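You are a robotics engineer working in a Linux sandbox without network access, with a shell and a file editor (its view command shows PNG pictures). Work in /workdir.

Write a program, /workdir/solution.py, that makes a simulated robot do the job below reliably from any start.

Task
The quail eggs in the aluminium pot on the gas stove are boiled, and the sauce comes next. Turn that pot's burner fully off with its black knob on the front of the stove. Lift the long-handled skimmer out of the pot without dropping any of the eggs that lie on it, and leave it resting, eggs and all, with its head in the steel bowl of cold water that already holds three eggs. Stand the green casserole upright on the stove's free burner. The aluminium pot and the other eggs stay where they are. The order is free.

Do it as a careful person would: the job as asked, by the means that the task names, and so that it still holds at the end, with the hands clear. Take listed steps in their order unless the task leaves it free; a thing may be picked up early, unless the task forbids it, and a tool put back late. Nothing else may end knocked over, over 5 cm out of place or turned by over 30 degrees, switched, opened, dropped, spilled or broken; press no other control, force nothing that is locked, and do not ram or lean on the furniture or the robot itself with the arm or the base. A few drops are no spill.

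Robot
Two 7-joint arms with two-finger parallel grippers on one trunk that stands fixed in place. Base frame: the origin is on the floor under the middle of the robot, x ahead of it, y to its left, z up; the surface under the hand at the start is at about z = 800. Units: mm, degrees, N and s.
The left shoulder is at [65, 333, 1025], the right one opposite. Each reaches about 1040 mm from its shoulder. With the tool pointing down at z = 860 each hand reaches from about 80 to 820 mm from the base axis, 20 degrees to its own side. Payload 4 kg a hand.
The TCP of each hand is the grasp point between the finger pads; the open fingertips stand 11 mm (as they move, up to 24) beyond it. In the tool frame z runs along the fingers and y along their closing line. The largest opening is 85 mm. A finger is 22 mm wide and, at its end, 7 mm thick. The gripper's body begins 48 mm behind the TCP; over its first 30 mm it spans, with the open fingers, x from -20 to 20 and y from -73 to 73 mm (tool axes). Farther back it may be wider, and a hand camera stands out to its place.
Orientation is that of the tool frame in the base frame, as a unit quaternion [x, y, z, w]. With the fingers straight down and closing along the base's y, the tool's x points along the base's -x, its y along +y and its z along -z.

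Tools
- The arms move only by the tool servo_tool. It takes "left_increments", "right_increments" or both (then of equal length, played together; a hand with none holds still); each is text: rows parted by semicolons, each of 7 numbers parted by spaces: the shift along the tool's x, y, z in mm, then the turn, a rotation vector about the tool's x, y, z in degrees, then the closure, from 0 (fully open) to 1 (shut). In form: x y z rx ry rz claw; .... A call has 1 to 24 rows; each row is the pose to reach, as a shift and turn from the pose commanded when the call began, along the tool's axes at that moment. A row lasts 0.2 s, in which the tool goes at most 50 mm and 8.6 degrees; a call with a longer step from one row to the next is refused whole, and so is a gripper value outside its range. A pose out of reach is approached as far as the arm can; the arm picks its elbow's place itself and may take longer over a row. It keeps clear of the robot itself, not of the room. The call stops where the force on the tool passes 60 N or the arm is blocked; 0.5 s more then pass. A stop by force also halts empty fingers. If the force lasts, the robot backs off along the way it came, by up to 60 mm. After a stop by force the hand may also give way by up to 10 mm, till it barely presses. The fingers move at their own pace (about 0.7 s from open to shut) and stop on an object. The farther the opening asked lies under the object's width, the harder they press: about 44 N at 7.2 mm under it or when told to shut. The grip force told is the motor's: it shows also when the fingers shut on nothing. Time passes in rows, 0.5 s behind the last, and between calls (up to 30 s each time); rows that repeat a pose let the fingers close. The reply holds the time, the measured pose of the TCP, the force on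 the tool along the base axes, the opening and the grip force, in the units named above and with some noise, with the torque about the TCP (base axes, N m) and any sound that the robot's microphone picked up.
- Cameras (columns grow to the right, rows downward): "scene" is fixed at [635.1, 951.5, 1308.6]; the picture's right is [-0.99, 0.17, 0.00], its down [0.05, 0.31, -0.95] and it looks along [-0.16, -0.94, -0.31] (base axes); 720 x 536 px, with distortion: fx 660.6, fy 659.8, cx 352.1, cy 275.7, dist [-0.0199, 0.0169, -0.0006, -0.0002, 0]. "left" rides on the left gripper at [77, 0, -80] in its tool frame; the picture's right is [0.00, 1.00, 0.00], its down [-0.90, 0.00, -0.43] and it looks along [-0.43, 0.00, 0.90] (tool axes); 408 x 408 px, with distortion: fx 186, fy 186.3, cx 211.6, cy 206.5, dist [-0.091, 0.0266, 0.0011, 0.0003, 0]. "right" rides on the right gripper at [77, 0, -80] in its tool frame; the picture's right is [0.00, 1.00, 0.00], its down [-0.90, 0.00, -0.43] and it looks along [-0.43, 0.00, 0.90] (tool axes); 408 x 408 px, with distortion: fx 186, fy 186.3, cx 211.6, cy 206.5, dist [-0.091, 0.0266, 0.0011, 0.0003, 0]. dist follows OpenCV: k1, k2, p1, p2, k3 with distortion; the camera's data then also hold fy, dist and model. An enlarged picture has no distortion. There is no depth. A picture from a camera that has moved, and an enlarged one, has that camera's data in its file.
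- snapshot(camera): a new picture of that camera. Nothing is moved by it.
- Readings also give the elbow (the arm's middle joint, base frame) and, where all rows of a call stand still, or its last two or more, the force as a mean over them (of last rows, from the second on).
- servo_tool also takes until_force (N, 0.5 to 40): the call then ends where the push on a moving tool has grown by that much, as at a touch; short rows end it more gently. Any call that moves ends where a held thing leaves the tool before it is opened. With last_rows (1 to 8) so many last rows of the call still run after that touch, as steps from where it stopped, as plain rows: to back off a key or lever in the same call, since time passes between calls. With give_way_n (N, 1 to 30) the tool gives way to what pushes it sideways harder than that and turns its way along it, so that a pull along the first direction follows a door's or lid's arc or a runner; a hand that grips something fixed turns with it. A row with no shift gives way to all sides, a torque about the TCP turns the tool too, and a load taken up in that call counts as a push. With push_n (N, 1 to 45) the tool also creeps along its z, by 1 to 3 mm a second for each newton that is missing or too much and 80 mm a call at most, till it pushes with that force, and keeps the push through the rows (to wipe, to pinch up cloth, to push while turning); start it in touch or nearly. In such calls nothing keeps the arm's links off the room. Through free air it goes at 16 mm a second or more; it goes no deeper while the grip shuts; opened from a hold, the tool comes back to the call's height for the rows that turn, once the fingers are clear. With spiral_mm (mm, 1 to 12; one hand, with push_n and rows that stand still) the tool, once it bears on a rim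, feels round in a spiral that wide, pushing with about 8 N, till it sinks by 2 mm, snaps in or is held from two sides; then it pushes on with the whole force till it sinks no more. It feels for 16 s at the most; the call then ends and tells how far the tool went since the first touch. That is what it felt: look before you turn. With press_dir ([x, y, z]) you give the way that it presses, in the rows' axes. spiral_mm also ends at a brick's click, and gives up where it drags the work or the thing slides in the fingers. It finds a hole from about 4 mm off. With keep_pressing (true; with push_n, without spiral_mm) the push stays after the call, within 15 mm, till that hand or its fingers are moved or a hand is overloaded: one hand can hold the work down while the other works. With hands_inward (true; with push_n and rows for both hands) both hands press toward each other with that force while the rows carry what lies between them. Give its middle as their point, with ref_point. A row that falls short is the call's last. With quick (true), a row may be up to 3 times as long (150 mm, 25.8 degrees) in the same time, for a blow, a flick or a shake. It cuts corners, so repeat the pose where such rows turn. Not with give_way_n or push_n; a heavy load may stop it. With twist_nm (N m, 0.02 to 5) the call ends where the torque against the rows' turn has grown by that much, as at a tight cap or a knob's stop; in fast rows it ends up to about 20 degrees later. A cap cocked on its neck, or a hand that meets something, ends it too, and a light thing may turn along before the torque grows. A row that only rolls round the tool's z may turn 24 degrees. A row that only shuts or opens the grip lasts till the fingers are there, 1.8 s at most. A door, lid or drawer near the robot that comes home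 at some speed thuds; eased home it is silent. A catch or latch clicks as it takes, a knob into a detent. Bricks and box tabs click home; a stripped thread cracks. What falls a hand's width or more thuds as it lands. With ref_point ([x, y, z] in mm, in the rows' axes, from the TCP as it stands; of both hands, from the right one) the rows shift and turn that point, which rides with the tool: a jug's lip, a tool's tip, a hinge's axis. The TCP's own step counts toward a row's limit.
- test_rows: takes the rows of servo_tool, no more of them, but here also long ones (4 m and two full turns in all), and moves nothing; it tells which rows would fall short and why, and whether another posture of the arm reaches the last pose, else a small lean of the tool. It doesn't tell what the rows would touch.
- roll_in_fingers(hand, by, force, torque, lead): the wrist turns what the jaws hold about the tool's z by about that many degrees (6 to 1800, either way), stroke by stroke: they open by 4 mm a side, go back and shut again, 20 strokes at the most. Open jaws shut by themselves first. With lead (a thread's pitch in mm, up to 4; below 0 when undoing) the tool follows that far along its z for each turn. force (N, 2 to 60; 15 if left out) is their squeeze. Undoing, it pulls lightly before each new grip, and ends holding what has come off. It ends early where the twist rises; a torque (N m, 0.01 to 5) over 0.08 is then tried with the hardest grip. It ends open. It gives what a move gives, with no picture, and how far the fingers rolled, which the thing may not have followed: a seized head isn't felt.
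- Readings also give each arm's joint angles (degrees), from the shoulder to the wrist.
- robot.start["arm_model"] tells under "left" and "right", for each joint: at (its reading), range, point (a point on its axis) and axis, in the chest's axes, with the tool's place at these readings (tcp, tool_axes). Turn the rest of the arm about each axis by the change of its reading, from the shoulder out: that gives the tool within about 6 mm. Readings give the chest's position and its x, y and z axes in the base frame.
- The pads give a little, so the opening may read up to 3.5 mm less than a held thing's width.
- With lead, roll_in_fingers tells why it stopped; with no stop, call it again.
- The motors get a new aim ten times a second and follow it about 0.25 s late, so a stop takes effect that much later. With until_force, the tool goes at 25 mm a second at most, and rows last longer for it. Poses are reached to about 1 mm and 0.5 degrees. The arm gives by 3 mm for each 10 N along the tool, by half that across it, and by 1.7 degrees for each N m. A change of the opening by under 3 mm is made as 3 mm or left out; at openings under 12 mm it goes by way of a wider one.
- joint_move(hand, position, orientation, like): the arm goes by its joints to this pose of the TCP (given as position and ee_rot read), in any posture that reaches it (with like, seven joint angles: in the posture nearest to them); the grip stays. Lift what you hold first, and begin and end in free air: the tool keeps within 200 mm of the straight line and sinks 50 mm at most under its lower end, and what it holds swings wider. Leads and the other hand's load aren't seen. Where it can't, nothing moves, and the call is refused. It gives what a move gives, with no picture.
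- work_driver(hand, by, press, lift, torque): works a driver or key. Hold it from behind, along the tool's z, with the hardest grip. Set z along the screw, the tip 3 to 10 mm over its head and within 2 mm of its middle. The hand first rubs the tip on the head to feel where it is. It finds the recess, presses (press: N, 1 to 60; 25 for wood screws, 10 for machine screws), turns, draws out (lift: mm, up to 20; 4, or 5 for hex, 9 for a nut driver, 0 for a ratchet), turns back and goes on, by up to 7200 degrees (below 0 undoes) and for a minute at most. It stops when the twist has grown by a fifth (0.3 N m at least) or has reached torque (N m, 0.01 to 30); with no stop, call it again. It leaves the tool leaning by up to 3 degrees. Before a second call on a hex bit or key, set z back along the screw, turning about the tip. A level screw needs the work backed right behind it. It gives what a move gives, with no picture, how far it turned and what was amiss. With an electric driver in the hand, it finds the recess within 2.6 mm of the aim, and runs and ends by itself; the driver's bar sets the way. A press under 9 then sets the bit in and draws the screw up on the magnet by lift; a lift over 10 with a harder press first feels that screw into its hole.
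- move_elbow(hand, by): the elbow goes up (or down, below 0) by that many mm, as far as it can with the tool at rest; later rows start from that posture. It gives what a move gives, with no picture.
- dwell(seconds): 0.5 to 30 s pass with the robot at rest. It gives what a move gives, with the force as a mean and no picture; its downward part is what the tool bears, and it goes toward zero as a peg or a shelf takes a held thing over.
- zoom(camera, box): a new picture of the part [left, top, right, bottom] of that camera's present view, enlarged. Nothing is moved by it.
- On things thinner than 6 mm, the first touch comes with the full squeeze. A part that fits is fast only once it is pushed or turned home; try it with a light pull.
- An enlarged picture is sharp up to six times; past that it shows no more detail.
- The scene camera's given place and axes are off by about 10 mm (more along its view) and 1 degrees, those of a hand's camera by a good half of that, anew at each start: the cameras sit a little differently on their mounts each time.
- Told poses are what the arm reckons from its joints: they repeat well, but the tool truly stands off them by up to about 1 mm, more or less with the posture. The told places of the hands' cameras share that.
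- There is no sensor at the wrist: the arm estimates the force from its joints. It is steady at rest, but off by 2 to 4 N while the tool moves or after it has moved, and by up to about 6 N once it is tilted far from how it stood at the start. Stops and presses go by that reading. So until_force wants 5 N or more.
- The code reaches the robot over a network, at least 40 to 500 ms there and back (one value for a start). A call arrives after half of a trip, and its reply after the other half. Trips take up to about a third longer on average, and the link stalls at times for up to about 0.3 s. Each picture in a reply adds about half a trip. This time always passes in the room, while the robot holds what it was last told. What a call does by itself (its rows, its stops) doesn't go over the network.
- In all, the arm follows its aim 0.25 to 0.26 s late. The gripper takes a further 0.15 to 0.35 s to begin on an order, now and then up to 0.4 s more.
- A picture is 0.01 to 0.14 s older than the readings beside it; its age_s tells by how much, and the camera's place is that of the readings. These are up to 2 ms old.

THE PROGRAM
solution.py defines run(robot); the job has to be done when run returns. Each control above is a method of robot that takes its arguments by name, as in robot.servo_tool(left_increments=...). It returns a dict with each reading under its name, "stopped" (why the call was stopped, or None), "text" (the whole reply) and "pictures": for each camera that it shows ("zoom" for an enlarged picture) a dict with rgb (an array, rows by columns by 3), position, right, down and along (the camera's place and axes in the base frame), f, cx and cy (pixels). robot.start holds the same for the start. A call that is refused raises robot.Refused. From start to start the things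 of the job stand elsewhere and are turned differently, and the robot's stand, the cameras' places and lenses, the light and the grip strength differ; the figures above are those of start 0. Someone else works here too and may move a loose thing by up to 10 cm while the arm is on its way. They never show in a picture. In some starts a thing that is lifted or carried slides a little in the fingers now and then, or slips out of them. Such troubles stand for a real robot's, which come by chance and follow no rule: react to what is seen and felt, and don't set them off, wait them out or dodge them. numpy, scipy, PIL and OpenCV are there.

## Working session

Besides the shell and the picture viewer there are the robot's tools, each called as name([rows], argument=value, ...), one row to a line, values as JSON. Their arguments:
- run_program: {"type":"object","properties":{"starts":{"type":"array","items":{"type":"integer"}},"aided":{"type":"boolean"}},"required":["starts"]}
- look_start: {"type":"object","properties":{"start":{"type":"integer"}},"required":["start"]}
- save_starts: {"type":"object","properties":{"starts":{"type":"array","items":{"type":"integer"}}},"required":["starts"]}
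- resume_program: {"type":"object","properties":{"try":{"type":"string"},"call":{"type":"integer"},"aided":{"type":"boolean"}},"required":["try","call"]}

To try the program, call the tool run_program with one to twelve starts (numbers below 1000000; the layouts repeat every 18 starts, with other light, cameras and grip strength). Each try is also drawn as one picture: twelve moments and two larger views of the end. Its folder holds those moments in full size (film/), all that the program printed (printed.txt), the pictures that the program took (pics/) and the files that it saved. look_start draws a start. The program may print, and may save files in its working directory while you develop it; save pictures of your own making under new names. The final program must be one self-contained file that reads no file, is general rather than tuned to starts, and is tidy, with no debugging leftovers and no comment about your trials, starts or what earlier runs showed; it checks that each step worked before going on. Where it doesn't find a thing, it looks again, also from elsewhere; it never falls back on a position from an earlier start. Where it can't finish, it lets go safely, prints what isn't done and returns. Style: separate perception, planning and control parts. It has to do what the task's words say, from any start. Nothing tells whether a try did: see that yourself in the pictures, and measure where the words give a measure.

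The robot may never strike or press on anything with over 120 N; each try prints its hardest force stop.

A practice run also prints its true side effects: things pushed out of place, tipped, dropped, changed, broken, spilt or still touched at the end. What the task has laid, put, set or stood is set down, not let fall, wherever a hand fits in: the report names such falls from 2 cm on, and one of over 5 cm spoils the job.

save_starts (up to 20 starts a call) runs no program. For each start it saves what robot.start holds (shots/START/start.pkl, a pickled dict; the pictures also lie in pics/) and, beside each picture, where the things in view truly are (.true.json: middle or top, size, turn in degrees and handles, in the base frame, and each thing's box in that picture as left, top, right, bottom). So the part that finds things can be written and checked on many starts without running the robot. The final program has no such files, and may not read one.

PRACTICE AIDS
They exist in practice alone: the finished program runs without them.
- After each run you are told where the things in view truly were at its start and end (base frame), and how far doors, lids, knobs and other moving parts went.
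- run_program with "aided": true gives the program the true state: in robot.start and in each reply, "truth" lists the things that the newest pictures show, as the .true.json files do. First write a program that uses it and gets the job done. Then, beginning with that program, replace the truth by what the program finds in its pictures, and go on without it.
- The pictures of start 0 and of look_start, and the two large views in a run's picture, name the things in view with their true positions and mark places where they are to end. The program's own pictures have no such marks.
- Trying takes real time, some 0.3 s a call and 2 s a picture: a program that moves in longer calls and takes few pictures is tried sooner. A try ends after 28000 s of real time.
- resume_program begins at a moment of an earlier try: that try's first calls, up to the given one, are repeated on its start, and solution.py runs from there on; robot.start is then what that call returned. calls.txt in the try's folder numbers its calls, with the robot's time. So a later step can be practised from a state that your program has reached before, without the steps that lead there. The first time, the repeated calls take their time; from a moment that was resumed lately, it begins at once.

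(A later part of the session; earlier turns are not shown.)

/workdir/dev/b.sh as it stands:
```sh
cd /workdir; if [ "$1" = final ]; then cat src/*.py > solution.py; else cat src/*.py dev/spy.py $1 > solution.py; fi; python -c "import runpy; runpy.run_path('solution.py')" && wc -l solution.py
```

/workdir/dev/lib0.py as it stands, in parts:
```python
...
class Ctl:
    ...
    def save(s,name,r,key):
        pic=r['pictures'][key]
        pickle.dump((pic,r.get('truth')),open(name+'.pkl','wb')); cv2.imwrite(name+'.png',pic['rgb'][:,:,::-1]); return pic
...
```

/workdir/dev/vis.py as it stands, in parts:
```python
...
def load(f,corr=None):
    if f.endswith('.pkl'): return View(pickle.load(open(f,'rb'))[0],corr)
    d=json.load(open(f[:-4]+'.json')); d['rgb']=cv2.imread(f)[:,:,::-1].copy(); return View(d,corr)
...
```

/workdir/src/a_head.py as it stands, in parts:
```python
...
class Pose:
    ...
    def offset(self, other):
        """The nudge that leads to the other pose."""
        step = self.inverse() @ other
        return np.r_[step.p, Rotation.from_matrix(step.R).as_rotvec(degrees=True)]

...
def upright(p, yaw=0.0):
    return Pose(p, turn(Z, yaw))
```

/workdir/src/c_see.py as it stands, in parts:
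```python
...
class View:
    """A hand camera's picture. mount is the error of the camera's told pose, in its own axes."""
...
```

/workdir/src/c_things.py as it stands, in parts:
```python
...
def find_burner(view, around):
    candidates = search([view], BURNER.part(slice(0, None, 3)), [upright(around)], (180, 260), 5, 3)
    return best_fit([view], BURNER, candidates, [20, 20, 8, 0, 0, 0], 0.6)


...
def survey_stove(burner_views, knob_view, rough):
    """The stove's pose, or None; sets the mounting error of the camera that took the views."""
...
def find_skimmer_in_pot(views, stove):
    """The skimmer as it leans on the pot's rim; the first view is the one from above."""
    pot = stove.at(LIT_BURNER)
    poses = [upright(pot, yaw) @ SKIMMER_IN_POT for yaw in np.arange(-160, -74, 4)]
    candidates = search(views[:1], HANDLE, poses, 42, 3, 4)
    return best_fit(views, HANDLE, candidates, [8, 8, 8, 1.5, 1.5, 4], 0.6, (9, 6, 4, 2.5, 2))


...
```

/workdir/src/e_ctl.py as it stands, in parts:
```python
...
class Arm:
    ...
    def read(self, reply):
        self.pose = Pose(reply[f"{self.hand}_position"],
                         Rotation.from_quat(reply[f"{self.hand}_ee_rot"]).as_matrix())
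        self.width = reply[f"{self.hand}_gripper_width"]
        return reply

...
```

View /workdir/dev/m.jpg

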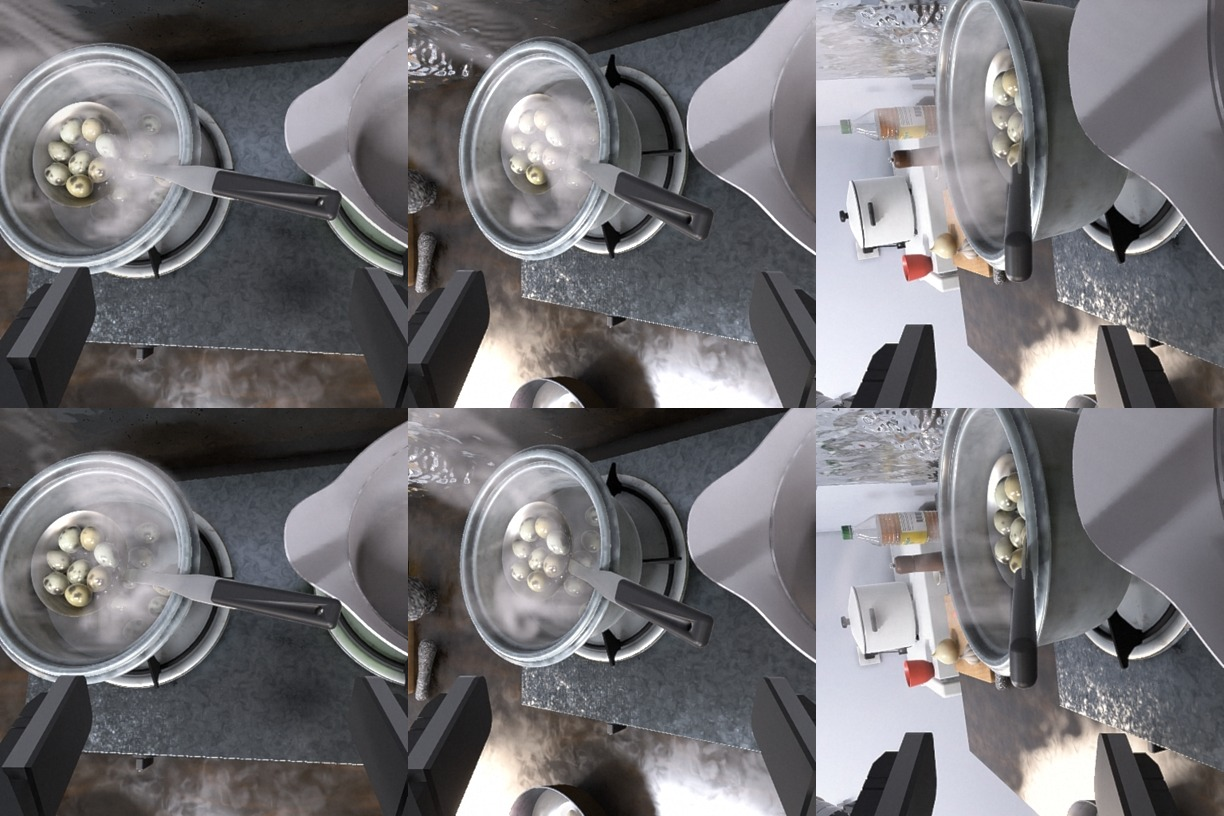

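```bash
cd /workdir; ls runs/038_start213/pics/*.png | head -20 | xargs -n1 basename | tr '\n' ' '; ls runs/038_start213/film; sed -n 28,72p runs/038_start213/calls.txt | tr '\n' ';'; python3 -c "
from PIL import Image
import glob
zs=sorted(glob.glob('runs/038_start213/film/*.png'))[1:7]
W=Image.new('RGB',(540*3,800))
for i,z in enumerate(zs): W.paste(Image.open(z).convert('RGB').resize((540,400)),((i%3)*540,(i//3)*400))
W.save('dev/m.jpg',quality=92)
"
```

```text
000_left.png 000_right.png 000_scene.png 007_right.png 010_right.png 012_right.png 015_right.png 019_zoom.png 022_right.png 038_right.png 045_right.png 049_right.png 055_right.png 061_right.png 069_right.png 080_right.png 085_left.png 087_left.png 092_zoom.png 095_zoom.png 00_0s.png
01_22s.png
02_47s.png
03_72s.png
04_91s.png
05_108s.png
06_137s.png
07_163s.png
08_197s.png
09_235s.png
10_298s.png
11_334s.png
28 53.5 s joint_move;29 55.3 s servo_tool;30 55.5 s snapshot;31 56.4 s servo_tool;32 57.9 s servo_tool;33 62.7 s joint_move;34 63.5 s servo_tool;35 64.4 s servo_tool;36 64.5 s snapshot;37 71.7 s test_rows;38 75.5 s servo_tool;39 75.7 s snapshot;40 78.5 s servo_tool;41 78.7 s test_rows;42 78.8 s test_rows;43 80.5 s servo_tool;44 80.6 s snapshot;45 83.4 s servo_tool;46 83.6 s test_rows;47 83.8 s test_rows;48 85.6 s servo_tool;49 85.7 s snapshot;50 91.1 s servo_tool;51 93.5 s servo_tool;52 96.3 s servo_tool;53 101.7 s servo_tool;54 101.8 s snapshot;55 107.6 s servo_tool;56 110.0 s servo_tool;57 114.1 s servo_tool;58 116.3 s servo_tool;59 117.5 s servo_tool;60 118.8 s servo_tool;61 121.4 s servo_tool;62 121.6 s snapshot;63 124.5 s servo_tool;64 125.4 s servo_tool;65 128.6 s servo_tool;66 128.8 s snapshot;67 130.6 s servo_tool;68 130.7 s snapshot;69 136.7 s servo_tool;70 138.6 s servo_tool;71 142.5 s servo_tool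;72 142.7 s zoom;
```

View /workdir/dev/m.jpg

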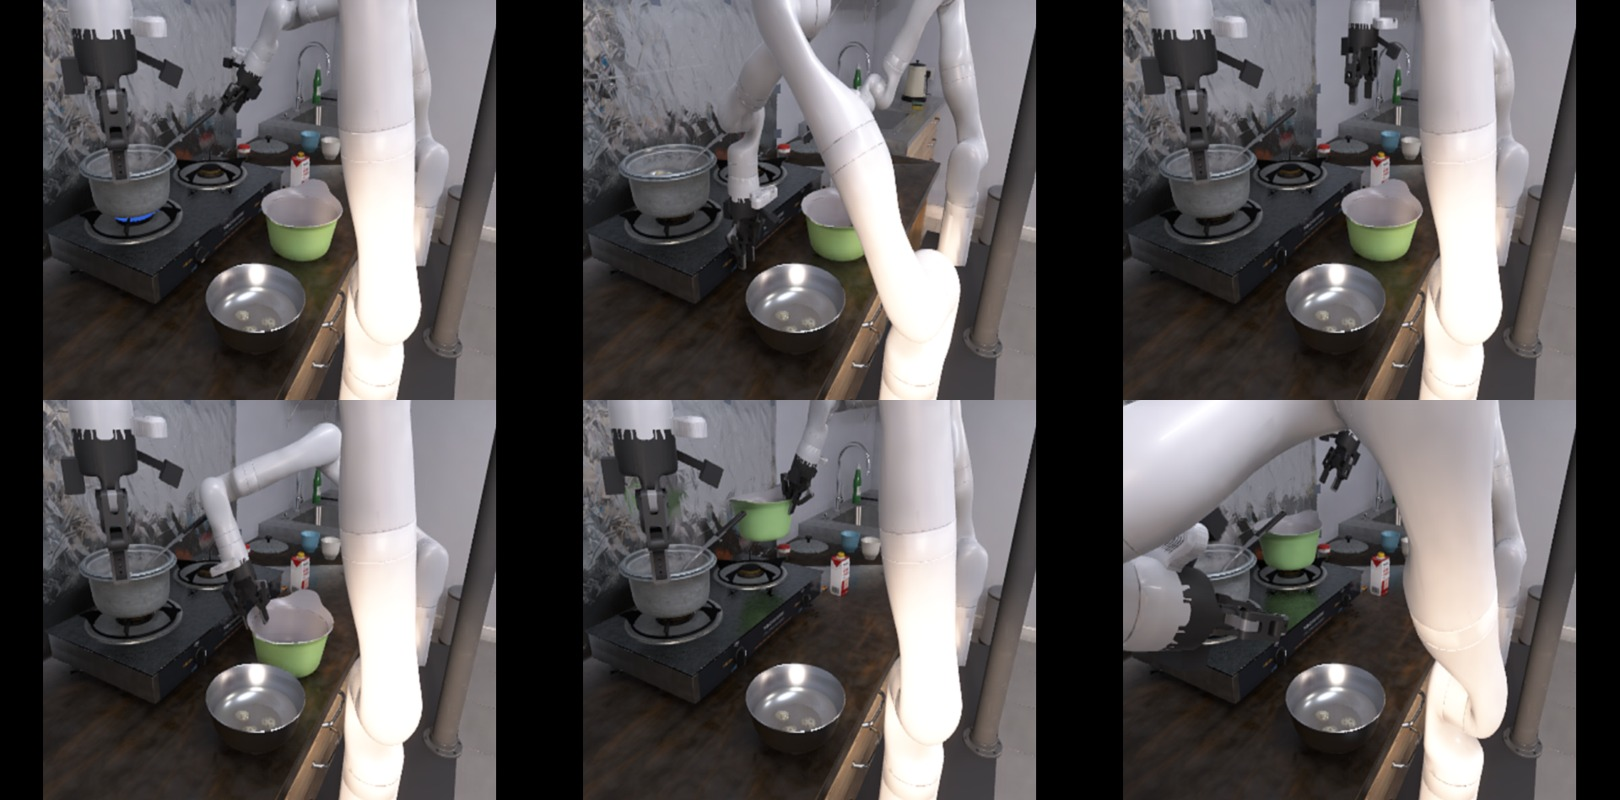

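```bash
cd /workdir; cat > solution.py <<'EOF'
def run(robot):
    r=robot.dwell(seconds=0.5)
    print(r['right_position'],[(x['name'],x['centre'],x['yaw'],x['tilt']) for x in robot.snapshot(camera='scene')['truth'] if x['name'] in('skimmer','green casserole')])
EOF
cat > dev/re213.py <<'EOF'
import glob,json,sys,numpy as np,runpy
from PIL import Image
exec(''.join(open(f).read() for f in sorted(glob.glob('src/*.py'))))
def V(f,mount,op):
    d=json.load(open(f[:-4]+'.json')); d['rgb']=np.array(Image.open(f).convert('RGB')); return View(d,mount,op)
def survey(run):
    m=np.zeros(6); R=sorted(glob.glob(run+'/pics/*_right.png'))[1:]; Zs=sorted(glob.glob(run+'/pics/*_zoom.png'))
    b=find_burner(V(R[0],m,85),np.array([790,-160,800.])); rough=upright([*b.p[:2],800])
    return survey_stove([V(f,m,85) for f in R[1:4]],V(Zs[0],m,85),rough),m,Zs
if __name__=='__main__':
    stove,m,Zs=survey('runs/038_start213'); print(stove.p,stove.yaw)
    for k in (1,4,7,10):
        s=find_skimmer_in_pot([V(f,m,85) for f in Zs[k:k+2]],stove); a=find_skimmer_in_pot([V(Zs[k+2],m,45)],stove)
        print(s.p.round(1),round(s.yaw,1),a and (a.p.round(1),round(a.yaw,1),s.offset(a).round(1)))
EOF
python3 dev/re213.py; grep -n "def best_fit" -A10 src/c_see.py src/c_things.py
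```

```text
[ 763.62413274 -218.74341718  798.79152153] 0.003748577730639392
[ 698.4  -63.8 1094.1] -107.4 (array([ 705.8,  -92.8, 1102.6]), np.float64(-110.6), array([25.6, 15.8,  7.7, -0.4, -2.6, -3.2]))
[ 698.3  -63.9 1094.1] -107.4 (array([ 707.1,  -93.3, 1102.4]), np.float64(-111.0), array([25.6, 17.3,  7.7, -0.1, -2.7, -3.5]))
[ 698.3  -64.1 1095. ] -107.5 (array([ 694.9,  -86.7, 1103.2]), np.float64(-106.7), array([22.8,  3.5,  7.7, -1. ,  0.4,  0.7]))
[ 698.1  -63.9 1095.6] -107.4 (array([ 695.1,  -88.7, 1103.8]), np.float64(-104.8), array([24.8,  4.6,  7.5, -0.4,  0.3,  2.6]))
src/c_things.py:5:def best_fit(views, outline, candidates, freedom, least, reaches=(7, 4, 2.5, 2)):
src/c_things.py-6-    """The pose of the best supported candidate, or None if none has the least support."""
src/c_things.py-7-    fits = [fit(views, outline, pose, freedom, reaches) for pose in candidates]
src/c_things.py-8-    best = max(fits, key=lambda f: f.support, default=None)
src/c_things.py-9-    return best.pose if best and best.support >= least else None
src/c_things.py-10-
src/c_things.py-11-
src/c_things.py-12-def find_burner(view, around):
src/c_things.py-13-    candidates = search([view], BURNER.part(slice(0, None, 3)), [upright(around)], (180, 260), 5, 3)
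src/c_things.py-14-    return best_fit([view], BURNER, candidates, [20, 20, 8, 0, 0, 0], 0.6)
src/c_things.py-15-
```

resume_program(try="038_start213", call=54, aided=true)

```text
start 213: the program ran to its end; ended at 103 s after 2 calls; force stops 0; side effects: casserole is still touched; picture: runs/039_start213/film.png
truly, at the start (base frame, mm): left burner knob middle [539.0, 150.0, 851.0], turned to 100.0 degrees (shut 0.0, open 160.0); skimmer middle [735.0, 63.0, 1042.0], turned -121.0 degrees; steel bowl middle [321.0, 250.0, 843.0], turned 10.0 degrees; green casserole middle [365.0, -107.0, 865.0], turned 93.0 degrees; right burner top [765.0, -218.0, 928.0], turned -90.0 degrees; right burner knob middle [539.0, -218.0, 851.0], turned to 0.0 degrees (shut 0.0, open 160.0); lid middle [510.0, -450.0, 931.0], turned -100.0 degrees
truly, at the end (base frame, mm): left burner knob middle [539.0, 150.0, 851.0], turned to 0.0 degrees (shut 0.0, open 160.0); skimmer middle [735.0, 63.0, 1042.0], turned -121.0 degrees; steel bowl middle [321.0, 250.0, 843.0], turned 10.0 degrees; green casserole middle [359.0, -24.0, 1071.0], turned 30.0 degrees; right burner top [765.0, -218.0, 928.0], turned -90.0 degrees; right burner knob middle [539.0, -218.0, 851.0], turned to 0.0 degrees (shut 0.0, open 160.0); gas stove middle [736.0, -40.0, 855.0], turned -90.0 degrees; burner cap middle [765.0, -218.0, 908.0], turned -90.0 degrees; pan support middle [772.0, -228.0, 910.0], turned -54.0 degrees; single cream carton middle [510.0, -450.0, 866.0], turned -100.0 degrees; top counter unit drawer middle [460.0, -45.0, 684.0], slid to 0.0 (shut 0.0, open 475.0)
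truly, parts that move: left burner knob turns from 0 (shut) to 160 (open) degrees: 100 at the start, -0 to 100 on the way, 0 at the end; right burner knob turns from 0 (shut) to 160 (open) degrees: 0 at the start, 0 to 0 on the way, 0 at the end; top counter unit drawer slides from 0 (shut) to 475 (open) mm: 0 at the start, 0 to 0 on the way, 0 at the end; second counter unit drawer slides from 0 (shut) to 475 (open) mm: 0 at the start, 0 to 0 on the way, 0 at the end
[414.9, -113.6, 1100.5] [('skimmer', [735.0, 63.0, 1042.0], -121.0, 3), ('green casserole', [359.0, -24.0, 1071.0], 30.0, 0)]
```

resume_program(try="038_start213", call=55, aided=true)

```text
start 213: the program ran to its end; ended at 109 s after 2 calls; force stops 0; side effects: quail egg was pushed out of place; quail egg was pushed out of place; casserole is still touched; picture: runs/040_start213/film.png
truly, at the start (base frame, mm): left burner knob middle [539.0, 150.0, 851.0], turned to 100.0 degrees (shut 0.0, open 160.0); skimmer middle [735.0, 63.0, 1042.0], turned -121.0 degrees; steel bowl middle [321.0, 250.0, 843.0], turned 10.0 degrees; green casserole middle [365.0, -107.0, 865.0], turned 93.0 degrees; right burner top [765.0, -218.0, 928.0], turned -90.0 degrees; right burner knob middle [539.0, -218.0, 851.0], turned to 0.0 degrees (shut 0.0, open 160.0); lid middle [510.0, -450.0, 931.0], turned -100.0 degrees
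truly, at the end (base frame, mm): left burner knob middle [539.0, 150.0, 851.0], turned to 0.0 degrees (shut 0.0, open 160.0); skimmer middle [743.0, 74.0, 1037.0], turned -107.0 degrees; steel bowl middle [321.0, 250.0, 843.0], turned 10.0 degrees; green casserole middle [741.0, -276.0, 1066.0], turned -90.0 degrees; right burner top [765.0, -218.0, 928.0], turned -90.0 degrees; burner cap middle [765.0, -218.0, 908.0], turned -90.0 degrees; pan support middle [772.0, -228.0, 910.0], turned -54.0 degrees; lid middle [510.0, -450.0, 931.0], turned -100.0 degrees; right burner knob middle [539.0, -218.0, 851.0], turned to 0.0 degrees (shut 0.0, open 160.0); single cream carton middle [510.0, -450.0, 866.0], turned -100.0 degrees; wooden spatula middle [710.0, -450.0, 806.0], turned -2.0 degrees; gas stove middle [736.0, -40.0, 855.0], turned -90.0 degrees
truly, parts that move: left burner knob turns from 0 (shut) to 160 (open) degrees: 100 at the start, 0 to 100 on the way, 0 at the end; right burner knob turns from 0 (shut) to 160 (open) degrees: 0 at the start, 0 to 0 on the way, 0 at the end; top counter unit drawer slides from 0 (shut) to 475 (open) mm: 0 at the start, 0 to 0 on the way, 0 at the end
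[636.3, -279.0, 1101.3] [('skimmer', [743.0, 74.0, 1037.0], -107.0, 2), ('green casserole', [741.0, -276.0, 1066.0], -90.0, 3)]
```

```bash
cd /workdir && sh dev/b.sh final && wc -l src/* && cat src/a_head.py src/d_plan.py
```

```text
1115 solution.py
   90 src/a_head.py
   54 src/b0_outline.py
   47 src/b1_things.py
  175 src/c_see.py
  154 src/c_things.py
  174 src/d_plan.py
  137 src/e_ctl.py
  284 src/f_job.py
 1115 total
"""Turn the burner off, stand the casserole on the free burner, move the skimmer into the bowl.

Parts: geometry helpers, models of the things, perception, planning, control, the job.
Lengths are in mm, angles in degrees, places in the base frame.
"""
from dataclasses import dataclass, replace

import cv2
import numpy as np
from scipy.ndimage import gaussian_filter1d
from scipy.optimize import least_squares
from scipy.spatial.transform import Rotation


class Trouble(Exception):
    """A step cannot go on as planned."""


# ---------------------------------------------------------------------------------------------
# Geometry
# ---------------------------------------------------------------------------------------------

X, Y, Z = np.eye(3)


def unit(v):
    v = np.asarray(v, float)
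    return v / np.maximum(np.linalg.norm(v, axis=-1, keepdims=True), 1e-9)


def turn(axis, angle):
    return Rotation.from_rotvec(unit(axis) * angle, degrees=True).as_matrix()


def heading(angle):
    a = np.radians(angle)
    return np.stack([np.cos(a), np.sin(a), np.zeros_like(a)], -1)


def wrap(angle, period=360):
    return (angle + period / 2) % period - period / 2


def axes(z, x):
    """The frame with that z axis and its x axis as near to x as can be."""
    z = unit(z)
    x = unit(x - z * (z @ x))
    return np.column_stack([x, np.cross(z, x), z])


class Pose:
    """A place p and an orientation R."""

    def __init__(self, p, R=np.eye(3)):
        self.p, self.R = np.array(p, float), np.array(R, float)

    def __matmul__(self, other):
        return Pose(self.at(other.p), self.R @ other.R)

    def at(self, points):
        return np.asarray(points, float) @ self.R.T + self.p

    def inverse(self):
        return Pose(-self.R.T @ self.p, self.R.T)

    def shifted(self, by):
        return Pose(self.p + by, self.R)

    def nudged(self, by):
        """Shifted by by[:3] and turned by the rotation vector by[3:], both in its own axes."""
        return self @ Pose(by[:3], Rotation.from_rotvec(by[3:], degrees=True).as_matrix())

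    def offset(self, other):
        """The nudge that leads to the other pose."""
        step = self.inverse() @ other
        return np.r_[step.p, Rotation.from_matrix(step.R).as_rotvec(degrees=True)]

    def gap(self, other):
        """Distance and angle to the other pose."""
        return np.linalg.norm(self.offset(other).reshape(2, 3), axis=1)

    @property
    def yaw(self):
        return np.degrees(np.arctan2(self.R[1, 0], self.R[0, 0]))


def upright(p, yaw=0.0):
    return Pose(p, turn(Z, yaw))


# ---------------------------------------------------------------------------------------------
# Planning: where the cameras and the hands go
# ---------------------------------------------------------------------------------------------

DOWN = axes(-Z, -X)
SAFE_Z = 1180
RIGHT_SHOULDER = np.array([65, -333, 1025])
WRIST = np.array([0, 0, -310])
HOME = {"left": (Pose([420, 480, SAFE_Z], turn(Z, 50) @ DOWN), [-22, 10, 0, 76, 0, 94, 152]),
        "right": (Pose([420, -60, SAFE_Z], DOWN), [38, 12, 0, 72, 0, 96, 142])}


def gaze(eye, target, down):
    """A camera at the eye that looks at the target, with its picture's down turned that way."""
    along = unit(np.subtract(target, eye))
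    return Pose(eye, axes(along, np.cross(down, along)))


# Camera poses in the stove's frame. The wrist rolls from down = X to -X by way of HALF_ROLLED.
HALF_ROLLED = gaze([-140, -20, 460], [-40, -60, 100], -Y)
BURNER_GAZES = [gaze([-300, 0, 380], [0, 0, 100], X), HALF_ROLLED,
                gaze([-50, -20, 400], [0, 0, 100], -X)]
KNOB_GAZE = gaze([-330, 60, 360], [-240, 368, 70], -Z)
CASSEROLE_GAZE = gaze([-110, 0, 560], [-50, 0, 260], -X)
SKIMMER_GAZES = [gaze([-110, 150, 570], [-40, 230, 200], -X),
                 gaze([-60, 40, 530], [-50, 230, 250], -X)]


def bowl_gaze(place):
    return gaze(place + [0, 280, 430], place + Z * BOWL_HEIGHT, -Z)


def backed(tool, by):
    return tool @ Pose(-Z * by)


def subdivide(poses, step, angle):
    """Rows that lead from the first pose through the others in steps of at most that size."""
    rows = []
    for start, end in zip(poses, poses[1:]):
        count = max(1, int(np.ceil((start.gap(end) / [step, angle]).max())))
        rows += [start.nudged(start.offset(end) * k / count) for k in range(1, count + 1)]
    return rows


@dataclass
class Post:
    """An obstacle, taken for an upright cylinder."""
    place: np.ndarray
    radius: float
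    height: float


def clearance(tool, opening, stove, posts):
    """The least gap between a hand, taken for a row of balls, and the stove or the posts."""
    balls = [(0, side * (opening / 2 + out), z, radius) for side in (-1, 1)
             for out, z, radius in ((2, 6, 11), (6, -15, 14), (14, -38, 18), (18, -62, 22))]
    balls += [(77, 0, -85, 32)] + [(0, 0, z, 50) for z in range(-110, -311, -50)]
    balls = np.array(balls)
    points = tool.at(balls[:, :3])
    local = stove.inverse().at(points)
    gaps = [(STOVE_FRONT - local[:, 0], local[:, 2] - STOVE_TOP)]
    for post in [*posts, Post(stove.at(FREE_KNOB), KNOB_RADIUS, KNOB_TOP)]:
        apart = points - post.place
        gaps.append((np.hypot(*apart.T[:2]) - post.radius, apart[:, 2] - post.height))
    return (np.linalg.norm(np.maximum(gaps, 0), axis=1) - balls[:, 3]).min()


def knob_pose(stove, aside=0, above=0, twist=0):
    return stove @ Pose(KNOB_GRIP, turn(X, twist)) @ Pose([0, aside, 6 + above], DOWN)


def room_for_knob(stove, bowl):
    """The shift of the bowl that lets the fingers down past its rim to the knob, or None."""
    middle = (stove.inverse().at(bowl.p) - KNOB_GRIP) * [1, 1, 0]
    away = middle - np.clip(middle, [-11, -32, 0], [11, 40, 0])
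    lacking = BOWL_RADIUS - np.linalg.norm(away)
    return stove.R @ unit(away) * (lacking + 10) if lacking > 0 else None


def bowl_drag(bowl, shift):
    """Poses for shut fingers: inside the bowl's rim, and having drawn it along by the shift."""
    way = unit(shift)
    tips = Pose(bowl.p + way * 78 + Z * (BOWL_HEIGHT - 20), axes(way * 0.36 - Z, np.cross(Z, way)))
    inside = backed(tips, 24)
    return inside, inside.shifted(way * 12 + shift)


RIM_OPENING, RIM_STANDOFF, CARRY_HEIGHT = 50, 70, 78


def rim_grasp(place, side):
    """The pinch on the casserole's wall, on the side with that bearing from its middle."""
    out = heading(side)
    return Pose(place + out * 106 + Z * 96, axes(-out * 0.45 - Z, np.cross(Z, out)))


def rim_approach(place, side):
    grasp = rim_grasp(place, side)
    standoff = backed(grasp, RIM_STANDOFF)
    return standoff.shifted(Z * 70), standoff, grasp


def rim_sides(casserole, stove, posts):
    """The sides to pinch the casserole on, the best first: off its ears, roomy, easy to reach."""
    costs = {}
    for side in range(-190, 61, 5):
        off_ear = abs(wrap(side - casserole.yaw, 180))
        poses = rim_approach(casserole.p, side)
        room = min(clearance(pose, RIM_OPENING, stove, posts) for pose in poses)
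        wrist = poses[-1].at(WRIST) - RIGHT_SHOULDER
        if off_ear >= 45 and room > 0 and np.linalg.norm(wrist) < 720:
            costs[side] = (((90 - off_ear) / 22) ** 2 + (max(22 - room, 0) / 7) ** 2
                           + (max(360 - np.hypot(*wrist[:2]), 0) / 60) ** 2)
    return sorted(costs, key=costs.get)


def rim_path(*stations):
    """Grasp poses that take the casserole from the first (place, side) through the others."""
    path = []
    for (start, first), (end, last) in zip(stations, stations[1:]):
        shares = np.linspace(0, 1, int(abs(last - first) / 17) + 2)[1:]
        path += [rim_grasp(start + (end - start) * k, first + (last - first) * k) for k in shares]
    return path


def casserole_route(place, side, stove):
    """Two legs: up to the carrying height, and on to stand on the burner, held from the front."""
    goal, front = stove.at(Z * BURNER_TOP), stove.yaw - 180
    rise = goal[2] + CARRY_HEIGHT - place[2]
    raised = (place + Z * rise, min(side, -60))
    return (rim_path(*((place + Z * z, side) for z in (0, 40, min(100, rise))), raised),
            rim_path(raised, (goal + stove.R @ [-20, -60, CARRY_HEIGHT], front),
                     (goal + Z * 40, front), (goal, front)))


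HANDLE_GRASP = Pose([0, 0, 0], axes(-ALONG_GRIP, Y))
HANDLE_OPENING, HANDLE_STANDOFF = 45, 110
SKIMMER_LIFT, HOVER_HEIGHT = 115, 150


def skimmer_hold(head, bearing, pitch=0):
    """The tool's pose with the skimmer's head there and its handle that way, pitched down."""
    return Pose(head, turn(Z, bearing) @ turn(Y, pitch)) @ Pose(-HEAD_MIDDLE) @ HANDLE_GRASP


def skimmer_carry(tool, place, bearing):
    """Level poses that start and stop gently, from the tool's pose to right over the place."""
    held = tool @ HANDLE_GRASP.inverse()
    start, first = held.at(HEAD_MIDDLE), held.yaw
    way = (place - start) * [1, 1, 0]
    shares = np.linspace(0, 1, int(np.clip(np.linalg.norm(way) / 16, 6, 24)) + 1)[1:]
    return [skimmer_hold(start + way * k, first + wrap(bearing - first) * k)
            for k in shares ** 2 * (3 - 2 * shares)]


def skimmer_descent(place, bearing):
    """Poses from hovering over the bowl to having the head in it and the shank at its rim."""
    return [skimmer_hold(place - heading(bearing) * beyond + Z * height, bearing, pitch)
            for beyond, height, pitch in ((0, HOVER_HEIGHT, 0), (17, 95, 9), (13, 65, 9))]


def handle_bearing(place, stove, posts):
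    """The way for the handle to point from the bowl, so that the hand has room; None if none."""
    easiest = np.degrees(np.arcsin((400 - place[0]) / 590)) - 90
    costs = {}
    for bearing in easiest + np.arange(-40, 41, 5):
        release = skimmer_descent(place, bearing)[-1]
        room = min(clearance(backed(release, by), RIM_OPENING, stove, posts) for by in (0, 40, 80))
        if room > 0:
            costs[bearing] = abs(bearing - easiest) - 2 * min(room, 25)
    return min(costs, key=costs.get, default=None)
```

```bash
cd /workdir && cat src/e_ctl.py src/f_job.py
```

```text
# ---------------------------------------------------------------------------------------------
# Control: one arm with its gripper and its camera
# ---------------------------------------------------------------------------------------------

FULL_OPENING = 85


class Arm:
    def __init__(self, robot, hand):
        self.robot, self.hand = robot, hand
        self.opening = FULL_OPENING
        self.trail = []
        self.read(robot.start)
        self.mount = np.zeros(6)
        self.lens = View(robot.start["pictures"][hand], self.mount, self.width)
        self.camera = self.pose.inverse() @ self.lens.told

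    def read(self, reply):
        self.pose = Pose(reply[f"{self.hand}_position"],
                         Rotation.from_quat(reply[f"{self.hand}_ee_rot"]).as_matrix())
        self.width = reply[f"{self.hand}_gripper_width"]
        return reply

    @property
    def holding(self):
        return bool(self.trail) and self.width > 2.5

    def look(self):
        picture = self.robot.snapshot(camera=self.hand)["pictures"][self.hand]
        return View(picture, self.mount, self.width)

    def zoom(self, point, radius):
        """An enlarged view of what lies within that radius of the point."""
        ahead = self.lens.told.at((self.pose @ self.camera).inverse().at(point))
        size = np.array(self.lens.light.shape[::-1])
        half = int(min(radius * self.lens.scale(ahead), size.min() / 2))
        middle = np.clip(self.lens.project(ahead)[0], half, size - half).astype(int)
        reply = self.robot.zoom(camera=self.hand, box=np.r_[middle - half, middle + half].tolist())
        return View(reply["pictures"]["zoom"], self.mount, self.width)

    def increments(self, poses):
        """The poses as rows from the present pose; their turn runs on past half a circle."""
        rows, turned, closure = [], np.zeros(3), 1 - self.opening / FULL_OPENING
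        for pose in poses:
            shift, short_way = self.pose.offset(pose).reshape(2, 3)
            ways = np.array([short_way, short_way - 360 * unit(short_way)])
            turned = ways[np.linalg.norm(ways - turned, axis=1).argmin()]
            rows.append(" ".join(f"{v:.3f}" for v in [*shift, *turned, closure]))
        return {f"{self.hand}_increments": ";".join(rows)}

    def reaches(self, poses):
        return "every row is in reach" in self.robot.test_rows(**self.increments(poses))["text"]

    def follow(self, *poses, step=35, angle=6, **stop):
        """Moves through the poses, and tells whether it got to the last one."""
        rows = subdivide([self.pose, *poses], step, angle)
        for first in range(0, len(rows), 24):
            batch = rows[first:first + 24]
            reply = self.read(self.robot.servo_tool(**self.increments(batch), **stop))
            if self.trail:
                done = np.argmin([self.pose.gap(row) @ [1, 5] for row in batch])
                self.trail += batch[:done + 1]
            if reply["stopped"] or np.any(self.pose.gap(batch[-1]) > [12, 6]):
                return False
        return True

    def move(self, *poses, **pace):
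        arrived = self.follow(*poses, **pace)
        if self.trail and not self.holding:
            raise Trouble(f"it slipped out of the {self.hand} hand")
        if not arrived:
            raise Trouble(f"the {self.hand} hand did not get through")

    def work(self, pose, **pace):
        """A small move with something loose between the fingers, whose letting go may stop it."""
        if not any(self.follow(pose, **pace) for _ in range(3)):
            raise Trouble(f"the {self.hand} hand is held up")

    def aim(self, *cameras):
        """Brings the camera to each of these poses in turn, or as near as the arm reaches."""
        for camera in cameras:
            self.follow(camera @ self.camera.inverse())

    def raise_elbow(self):
        self.read(self.robot.move_elbow(hand=self.hand, by=200))

    def grip(self, *openings):
        for self.opening in openings:
            self.read(self.robot.servo_tool(**self.increments([self.pose])))

    def take(self, thinnest, thickest):
        """Shuts the fingers on a thing that is about that thick."""
        self.grip(0)
        if not thinnest <= self.width <= thickest:
            raise Trouble(f"the {self.hand} hand did not get a proper hold")
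        self.trail = [self.pose]

    def set_down(self, pose):
        """Lowers the held thing to where it stands with the tool at about that pose."""
        for _ in range(3):
            self.follow(pose.shifted(-Z * 6), step=3, angle=1, until_force=6)
            if self.pose.p[2] < pose.p[2] + 8:
                break

    def release(self):
        self.trail = []
        self.grip(*(opening for opening in (20, 35, RIM_OPENING) if opening > self.width))

    def put_back(self):
        """Carries the held thing back the way it came, and sets it down where it was taken."""
        taken = self.trail[0]
        way_back = [pose for pose in self.trail[::-1] if pose.gap(taken)[0] > 25]
        self.follow(*way_back, step=15, angle=4)
        self.set_down(taken)

    def withdraw(self, by):
        """Backs off along the fingers and rises clear of everything on the counter."""
        self.follow(backed(self.pose, by), step=12)
        self.follow(self.pose.shifted(Z * max(SAFE_Z - self.pose.p[2], 0)))
        self.opening = FULL_OPENING

    def go_home(self):
        pose, joints = HOME[self.hand]
        quaternion = Rotation.from_matrix(pose.R).as_quat()
        self.read(self.robot.joint_move(hand=self.hand, position=pose.p.tolist(),
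                                        orientation=quaternion.tolist(), like=joints))
        self.grip(FULL_OPENING)

    def recover(self):
        """Lets go safely, whatever the hand was doing, and goes home."""
        if self.holding:
            self.put_back()
        self.release()
        self.withdraw(80 if self.pose.p[2] < SAFE_Z - 20 else 0)
        self.go_home()


# ---------------------------------------------------------------------------------------------
# The job
# ---------------------------------------------------------------------------------------------

ATTEMPTS = 5


class Job:
    def __init__(self, robot):
        self.robot = robot
        self.left, self.right = Arm(robot, "left"), Arm(robot, "right")
        self.stove = self.bowl = self.casserole = self.carton = None
        self.let_go_at = None  # the skimmer's pose, once it has been laid in the bowl

    def attempt(self, step):
        """Runs a step till it has worked; gives the last trouble if it never does, else None."""
        for _ in range(ATTEMPTS):
            try:
                step()
                return None
            except (Trouble, self.robot.Refused) as trouble:
                reason = str(trouble)
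            print(f"Letting go and backing off: {reason}.")
            for arm in (self.left, self.right):
                try:
                    arm.recover()
                except self.robot.Refused:
                    pass
        return reason

    def posts(self, *names):
        """Those of the named things that have been seen, as obstacles."""
        sizes = {"bowl": (BOWL_RADIUS, BOWL_HEIGHT), "carton": (CARTON_RADIUS, CARTON_HEIGHT),
                 "casserole": (CASSEROLE_RADIUS, CASSEROLE_HEIGHT)}
        return [Post(getattr(self, name).p, *sizes[name]) for name in names if getattr(self, name)]

    def counter_views(self):
        """Views of the counter from one place after another, with the point under the hand."""
        for aside in (0, -170, 130):
            self.right.follow(HOME["right"][0].shifted(Y * aside))
            yield self.right.look(), np.array([*self.right.pose.p[:2], COUNTER_Z])

    def find_stove(self):
        right = self.right
        self.left.go_home()
        right.go_home()
        for view, under in self.counter_views():
            burner = find_burner(view, under + [370, -100, 0])
            if burner:
                break
        else:
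            raise Trouble("the free burner was not seen")
        rough, views = upright([*burner.p[:2], COUNTER_Z]), []
        for camera in BURNER_GAZES:
            right.aim(rough @ camera)
            views.append(right.look())
        right.aim(rough @ HALF_ROLLED, rough @ KNOB_GAZE)
        self.stove = survey_stove(views, right.zoom(rough.at(KNOB_GRIP + Z * 20), 160), rough)
        if not self.stove:
            raise Trouble("the stove was not made out")

    def turn_burner_off(self):
        """One finger pushes the knob's bar down; then both press it upright, against its stop."""
        left, right, stove = self.left, self.right, self.stove
        right.aim(stove @ KNOB_GAZE)
        left.opening = 36
        left.move(knob_pose(stove, 6, 200))
        self.clear_knob()
        left.move(knob_pose(stove, 6, 64), step=20)
        left.move(knob_pose(stove, 6), step=4, until_force=14)
        left.opening = 22
        left.work(knob_pose(stove), step=2)
        left.grip(6)
        left.work(knob_pose(stove, twist=2), angle=1)
        left.work(knob_pose(stove), angle=1)
        pressed_upright = 8 < left.width < 13
        left.grip(30)
        left.withdraw(80)
        left.go_home()
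        if not pressed_upright or flame_area(right.look(), stove) > 20:
            raise Trouble("the knob did not reach its off stop")

    def clear_knob(self):
        """Draws the bowl back a little if its rim would be in the fingers' way."""
        left, stove = self.left, self.stove
        around = stove.at(LIT_BURNER - X * 400)
        for _ in range(3):
            self.bowl = (find_bowl(self.right.look(), around, (150, 260))
                         or find_bowl(left.look(), around, (150, 260)))
            shift = room_for_knob(stove, self.bowl) if self.bowl else None
            if shift is None:
                return
            inside, drawn = bowl_drag(self.bowl, shift)
            before, opening, left.opening = left.pose, left.opening, 0
            left.move(backed(inside, 120), backed(inside, 50))
            left.move(inside, step=5, until_force=10)
            left.move(drawn, step=2, until_force=25)
            left.move(drawn.shifted(-unit(shift) * 8), step=3)
            left.move(backed(left.pose, 120), step=15)
            left.opening = opening
            left.move(before)
        raise Trouble("the bowl is in the way of the knob")

    def locate_casserole(self):
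        """Looks for the casserole on the counter, noting what is around it, then on the burner."""
        self.right.withdraw(0)
        self.right.go_home()
        for view, under in self.counter_views():
            self.casserole = find_casserole(view, under + [-50, -90, 0], (180, 340))
            if self.casserole:
                bowl = find_bowl(view, under + [-50, 150, 0], (180, 380), self.casserole)
                self.bowl, self.carton = bowl or self.bowl, find_carton(view) or self.carton
                return
        self.right.aim(self.stove @ HALF_ROLLED, self.stove @ CASSEROLE_GAZE)
        self.casserole = find_casserole(self.right.look(), self.stove.at(Z * BURNER_TOP), 110)
        if not self.casserole:
            raise Trouble("the casserole was not seen")

    def casserole_is_on_burner(self):
        return np.linalg.norm(self.casserole.p - self.stove.at(Z * BURNER_TOP)) < 18

    def choose_side(self):
        """The best side of the casserole from which the arm can carry it all the way."""
        place = self.casserole.p
        for side in rim_sides(self.casserole, self.stove, self.posts("bowl", "carton")):
            up, across = casserole_route(place, side, self.stove)
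            if self.right.reaches([*rim_approach(place, side), *up, *across]):
                return side
        raise Trouble("no side of the casserole can be reached")

    def reach_casserole(self):
        """Brings the open fingers to the casserole's wall, following it if it has been moved."""
        right = self.right
        right.opening = RIM_OPENING
        for _ in range(4):
            planned = self.casserole
            side = self.choose_side()
            above, standoff, _ = rim_approach(planned.p, side)
            right.move(above, standoff)
            self.casserole = find_casserole(right.look(), planned.p, 120)
            if not self.casserole:
                raise Trouble("the casserole was lost from sight")
            if (np.linalg.norm(self.casserole.p - planned.p) < 8
                    and abs(wrap(self.casserole.yaw - planned.yaw, 180)) < 8):
                right.move(*rim_approach(self.casserole.p, side)[1:], step=6, until_force=12)
                return side
            right.move(above)
        raise Trouble("the casserole does not keep still")

    def move_casserole(self):
        right = self.right
        self.locate_casserole()
        if self.casserole_is_on_burner():
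            return
        side = self.reach_casserole()
        (lifted, *up), (*across, standing) = casserole_route(self.casserole.p, side, self.stove)
        right.take(3.5, 16)
        right.move(lifted, step=6)
        right.move(*up, step=18, angle=5)
        if wall_swing(right.look()) > MOST_SWING:
            raise Trouble("the casserole has slid in the fingers")
        right.move(*across, step=18, angle=5)
        right.set_down(standing)
        right.release()
        right.follow(backed(right.pose, 110), step=12)
        self.casserole = find_casserole(right.look(), self.stove.at(Z * BURNER_TOP), 110)
        if not self.casserole or not self.casserole_is_on_burner():
            raise Trouble("the casserole does not stand on the middle of the burner")
        right.withdraw(60)

    def watch_bowl(self):
        """Aims the left camera at the bowl."""
        places = [self.bowl.p] if self.bowl else []
        for place in places + [np.array([370, y, COUNTER_Z]) for y in (250, 400, 50)]:
            self.left.aim(bowl_gaze(place))
            bowl = find_bowl(self.left.look(), place, 200, self.casserole)
            if bowl:
                self.bowl = bowl
                self.left.aim(bowl_gaze(bowl.p))
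                return
        raise Trouble("the bowl was not seen")

    def follow_bowl(self):
        bowl = find_bowl(self.left.look(), self.bowl.p, 130, self.casserole)
        if not bowl:
            raise Trouble("the bowl was lost from sight")
        self.bowl = bowl
        bearing = handle_bearing(bowl.p, self.stove, self.posts("carton", "casserole"))
        if bearing is None:
            raise Trouble("there is no room for the skimmer's handle")
        return bearing

    def take_skimmer(self):
        """Pinches the end of the skimmer's grip from above and below, with the hand behind it.

        The fingers shut in one go and a little high, which lifts the head straight off the eggs
        that it lies on.
        """
        right, stove, views = self.right, self.stove, []
        right.aim(stove @ HALF_ROLLED)
        for camera in SKIMMER_GAZES:
            right.aim(stove @ camera)
            views.append(right.zoom(stove.at([-60, 230, 260]), 170))
        skimmer = find_skimmer_in_pot(views, stove)
        if not skimmer:
            raise Trouble("the skimmer was not seen in the pot")
        grasp = upright(skimmer.p + Z * 2, skimmer.yaw) @ HANDLE_GRASP
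        right.opening = HANDLE_OPENING
        right.move(backed(grasp, HANDLE_STANDOFF))
        right.raise_elbow()
        again = find_skimmer_in_pot([right.zoom(skimmer.at(ALONG_GRIP * -30), 100)], stove)
        if not again or abs(skimmer.offset(again)[1]) > 13:
            raise Trouble("the skimmer is no longer where it was seen")
        right.move(backed(grasp, 60), step=12)
        right.move(grasp, step=5, until_force=10)
        right.take(8, 14)
        right.move(grasp.shifted(Z * 20), step=3)
        right.move(grasp.shifted(Z * SKIMMER_LIFT), step=8)

    def dip_skimmer(self, place, bearing):
        """Lowers the head into the bowl while that stays put; tells whether it got there."""
        left, right = self.left, self.right
        descent = skimmer_descent(place, bearing)
        right.move(descent[0], step=12)
        view = left.zoom(place + Z * 110, 150)
        bowl = confirm_bowl(view, self.bowl)
        if not bowl:
            return False
        aimed_at = bowl.p + Z * HOVER_HEIGHT
        head = find_head(view, aimed_at)
        correction = 0 if head is None else aimed_at - head
        hover, *stations = [pose.shifted(correction) for pose in descent]
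        right.move(hover, step=4)
        for pose in stations:
            right.follow(pose, step=3, angle=0.6, until_force=8)
            arrived = right.holding and right.pose.gap(pose)[0] < 15
            if not arrived or not confirm_bowl(left.look(), self.bowl):
                right.move(hover, step=6, angle=1)
                return False
        return True

    def carry_skimmer(self):
        """Carries the head over the bowl and down into it, steering by the left camera."""
        right = self.right
        for _ in range(4):
            bearing = self.follow_bowl()
            place = np.array([*self.bowl.p[:2], self.stove.p[2]])
            way = skimmer_carry(right.pose, place, bearing)
            right.move(*way, step=45)
            if confirm_bowl(self.left.look(), self.bowl) and self.dip_skimmer(place, bearing):
                return
            right.move(way[-1], step=8, angle=1)
        raise Trouble("the skimmer's head could not be lowered into the bowl")

    def move_skimmer(self):
        left, right = self.left, self.right
        self.watch_bowl()
        if not self.let_go_at:
            self.follow_bowl()
            self.take_skimmer()
            self.carry_skimmer()
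            self.let_go_at = right.pose @ HANDLE_GRASP.inverse()
            right.release()
            right.withdraw(80)
        view = left.zoom(self.let_go_at.at(HEAD_MIDDLE * 0.6), 250)
        skimmer = find_laid_skimmer(view, self.let_go_at)
        if not skimmer or np.linalg.norm((skimmer.at(HEAD_MIDDLE) - self.bowl.p)[:2]) > 60:
            raise Trouble("the skimmer is not seen lying with its head in the bowl")
        if egg_area(view, self.bowl) < LOADED_AREA:
            raise Trouble("the skimmer's eggs are not seen in the bowl")
        left.go_home()


def run(robot):
    job = Job(robot)
    trouble = job.attempt(job.find_stove)
    if trouble:
        print(f"Nothing is done: {trouble}.")
        return
    for step, aim in ((job.turn_burner_off, "turning the burner off"),
                      (job.move_casserole, "standing the casserole on the free burner"),
                      (job.move_skimmer, "laying the skimmer in the bowl")):
        trouble = job.attempt(step)
        print(f"Not done: {aim} ({trouble})." if trouble else f"Done: {aim}.")
```

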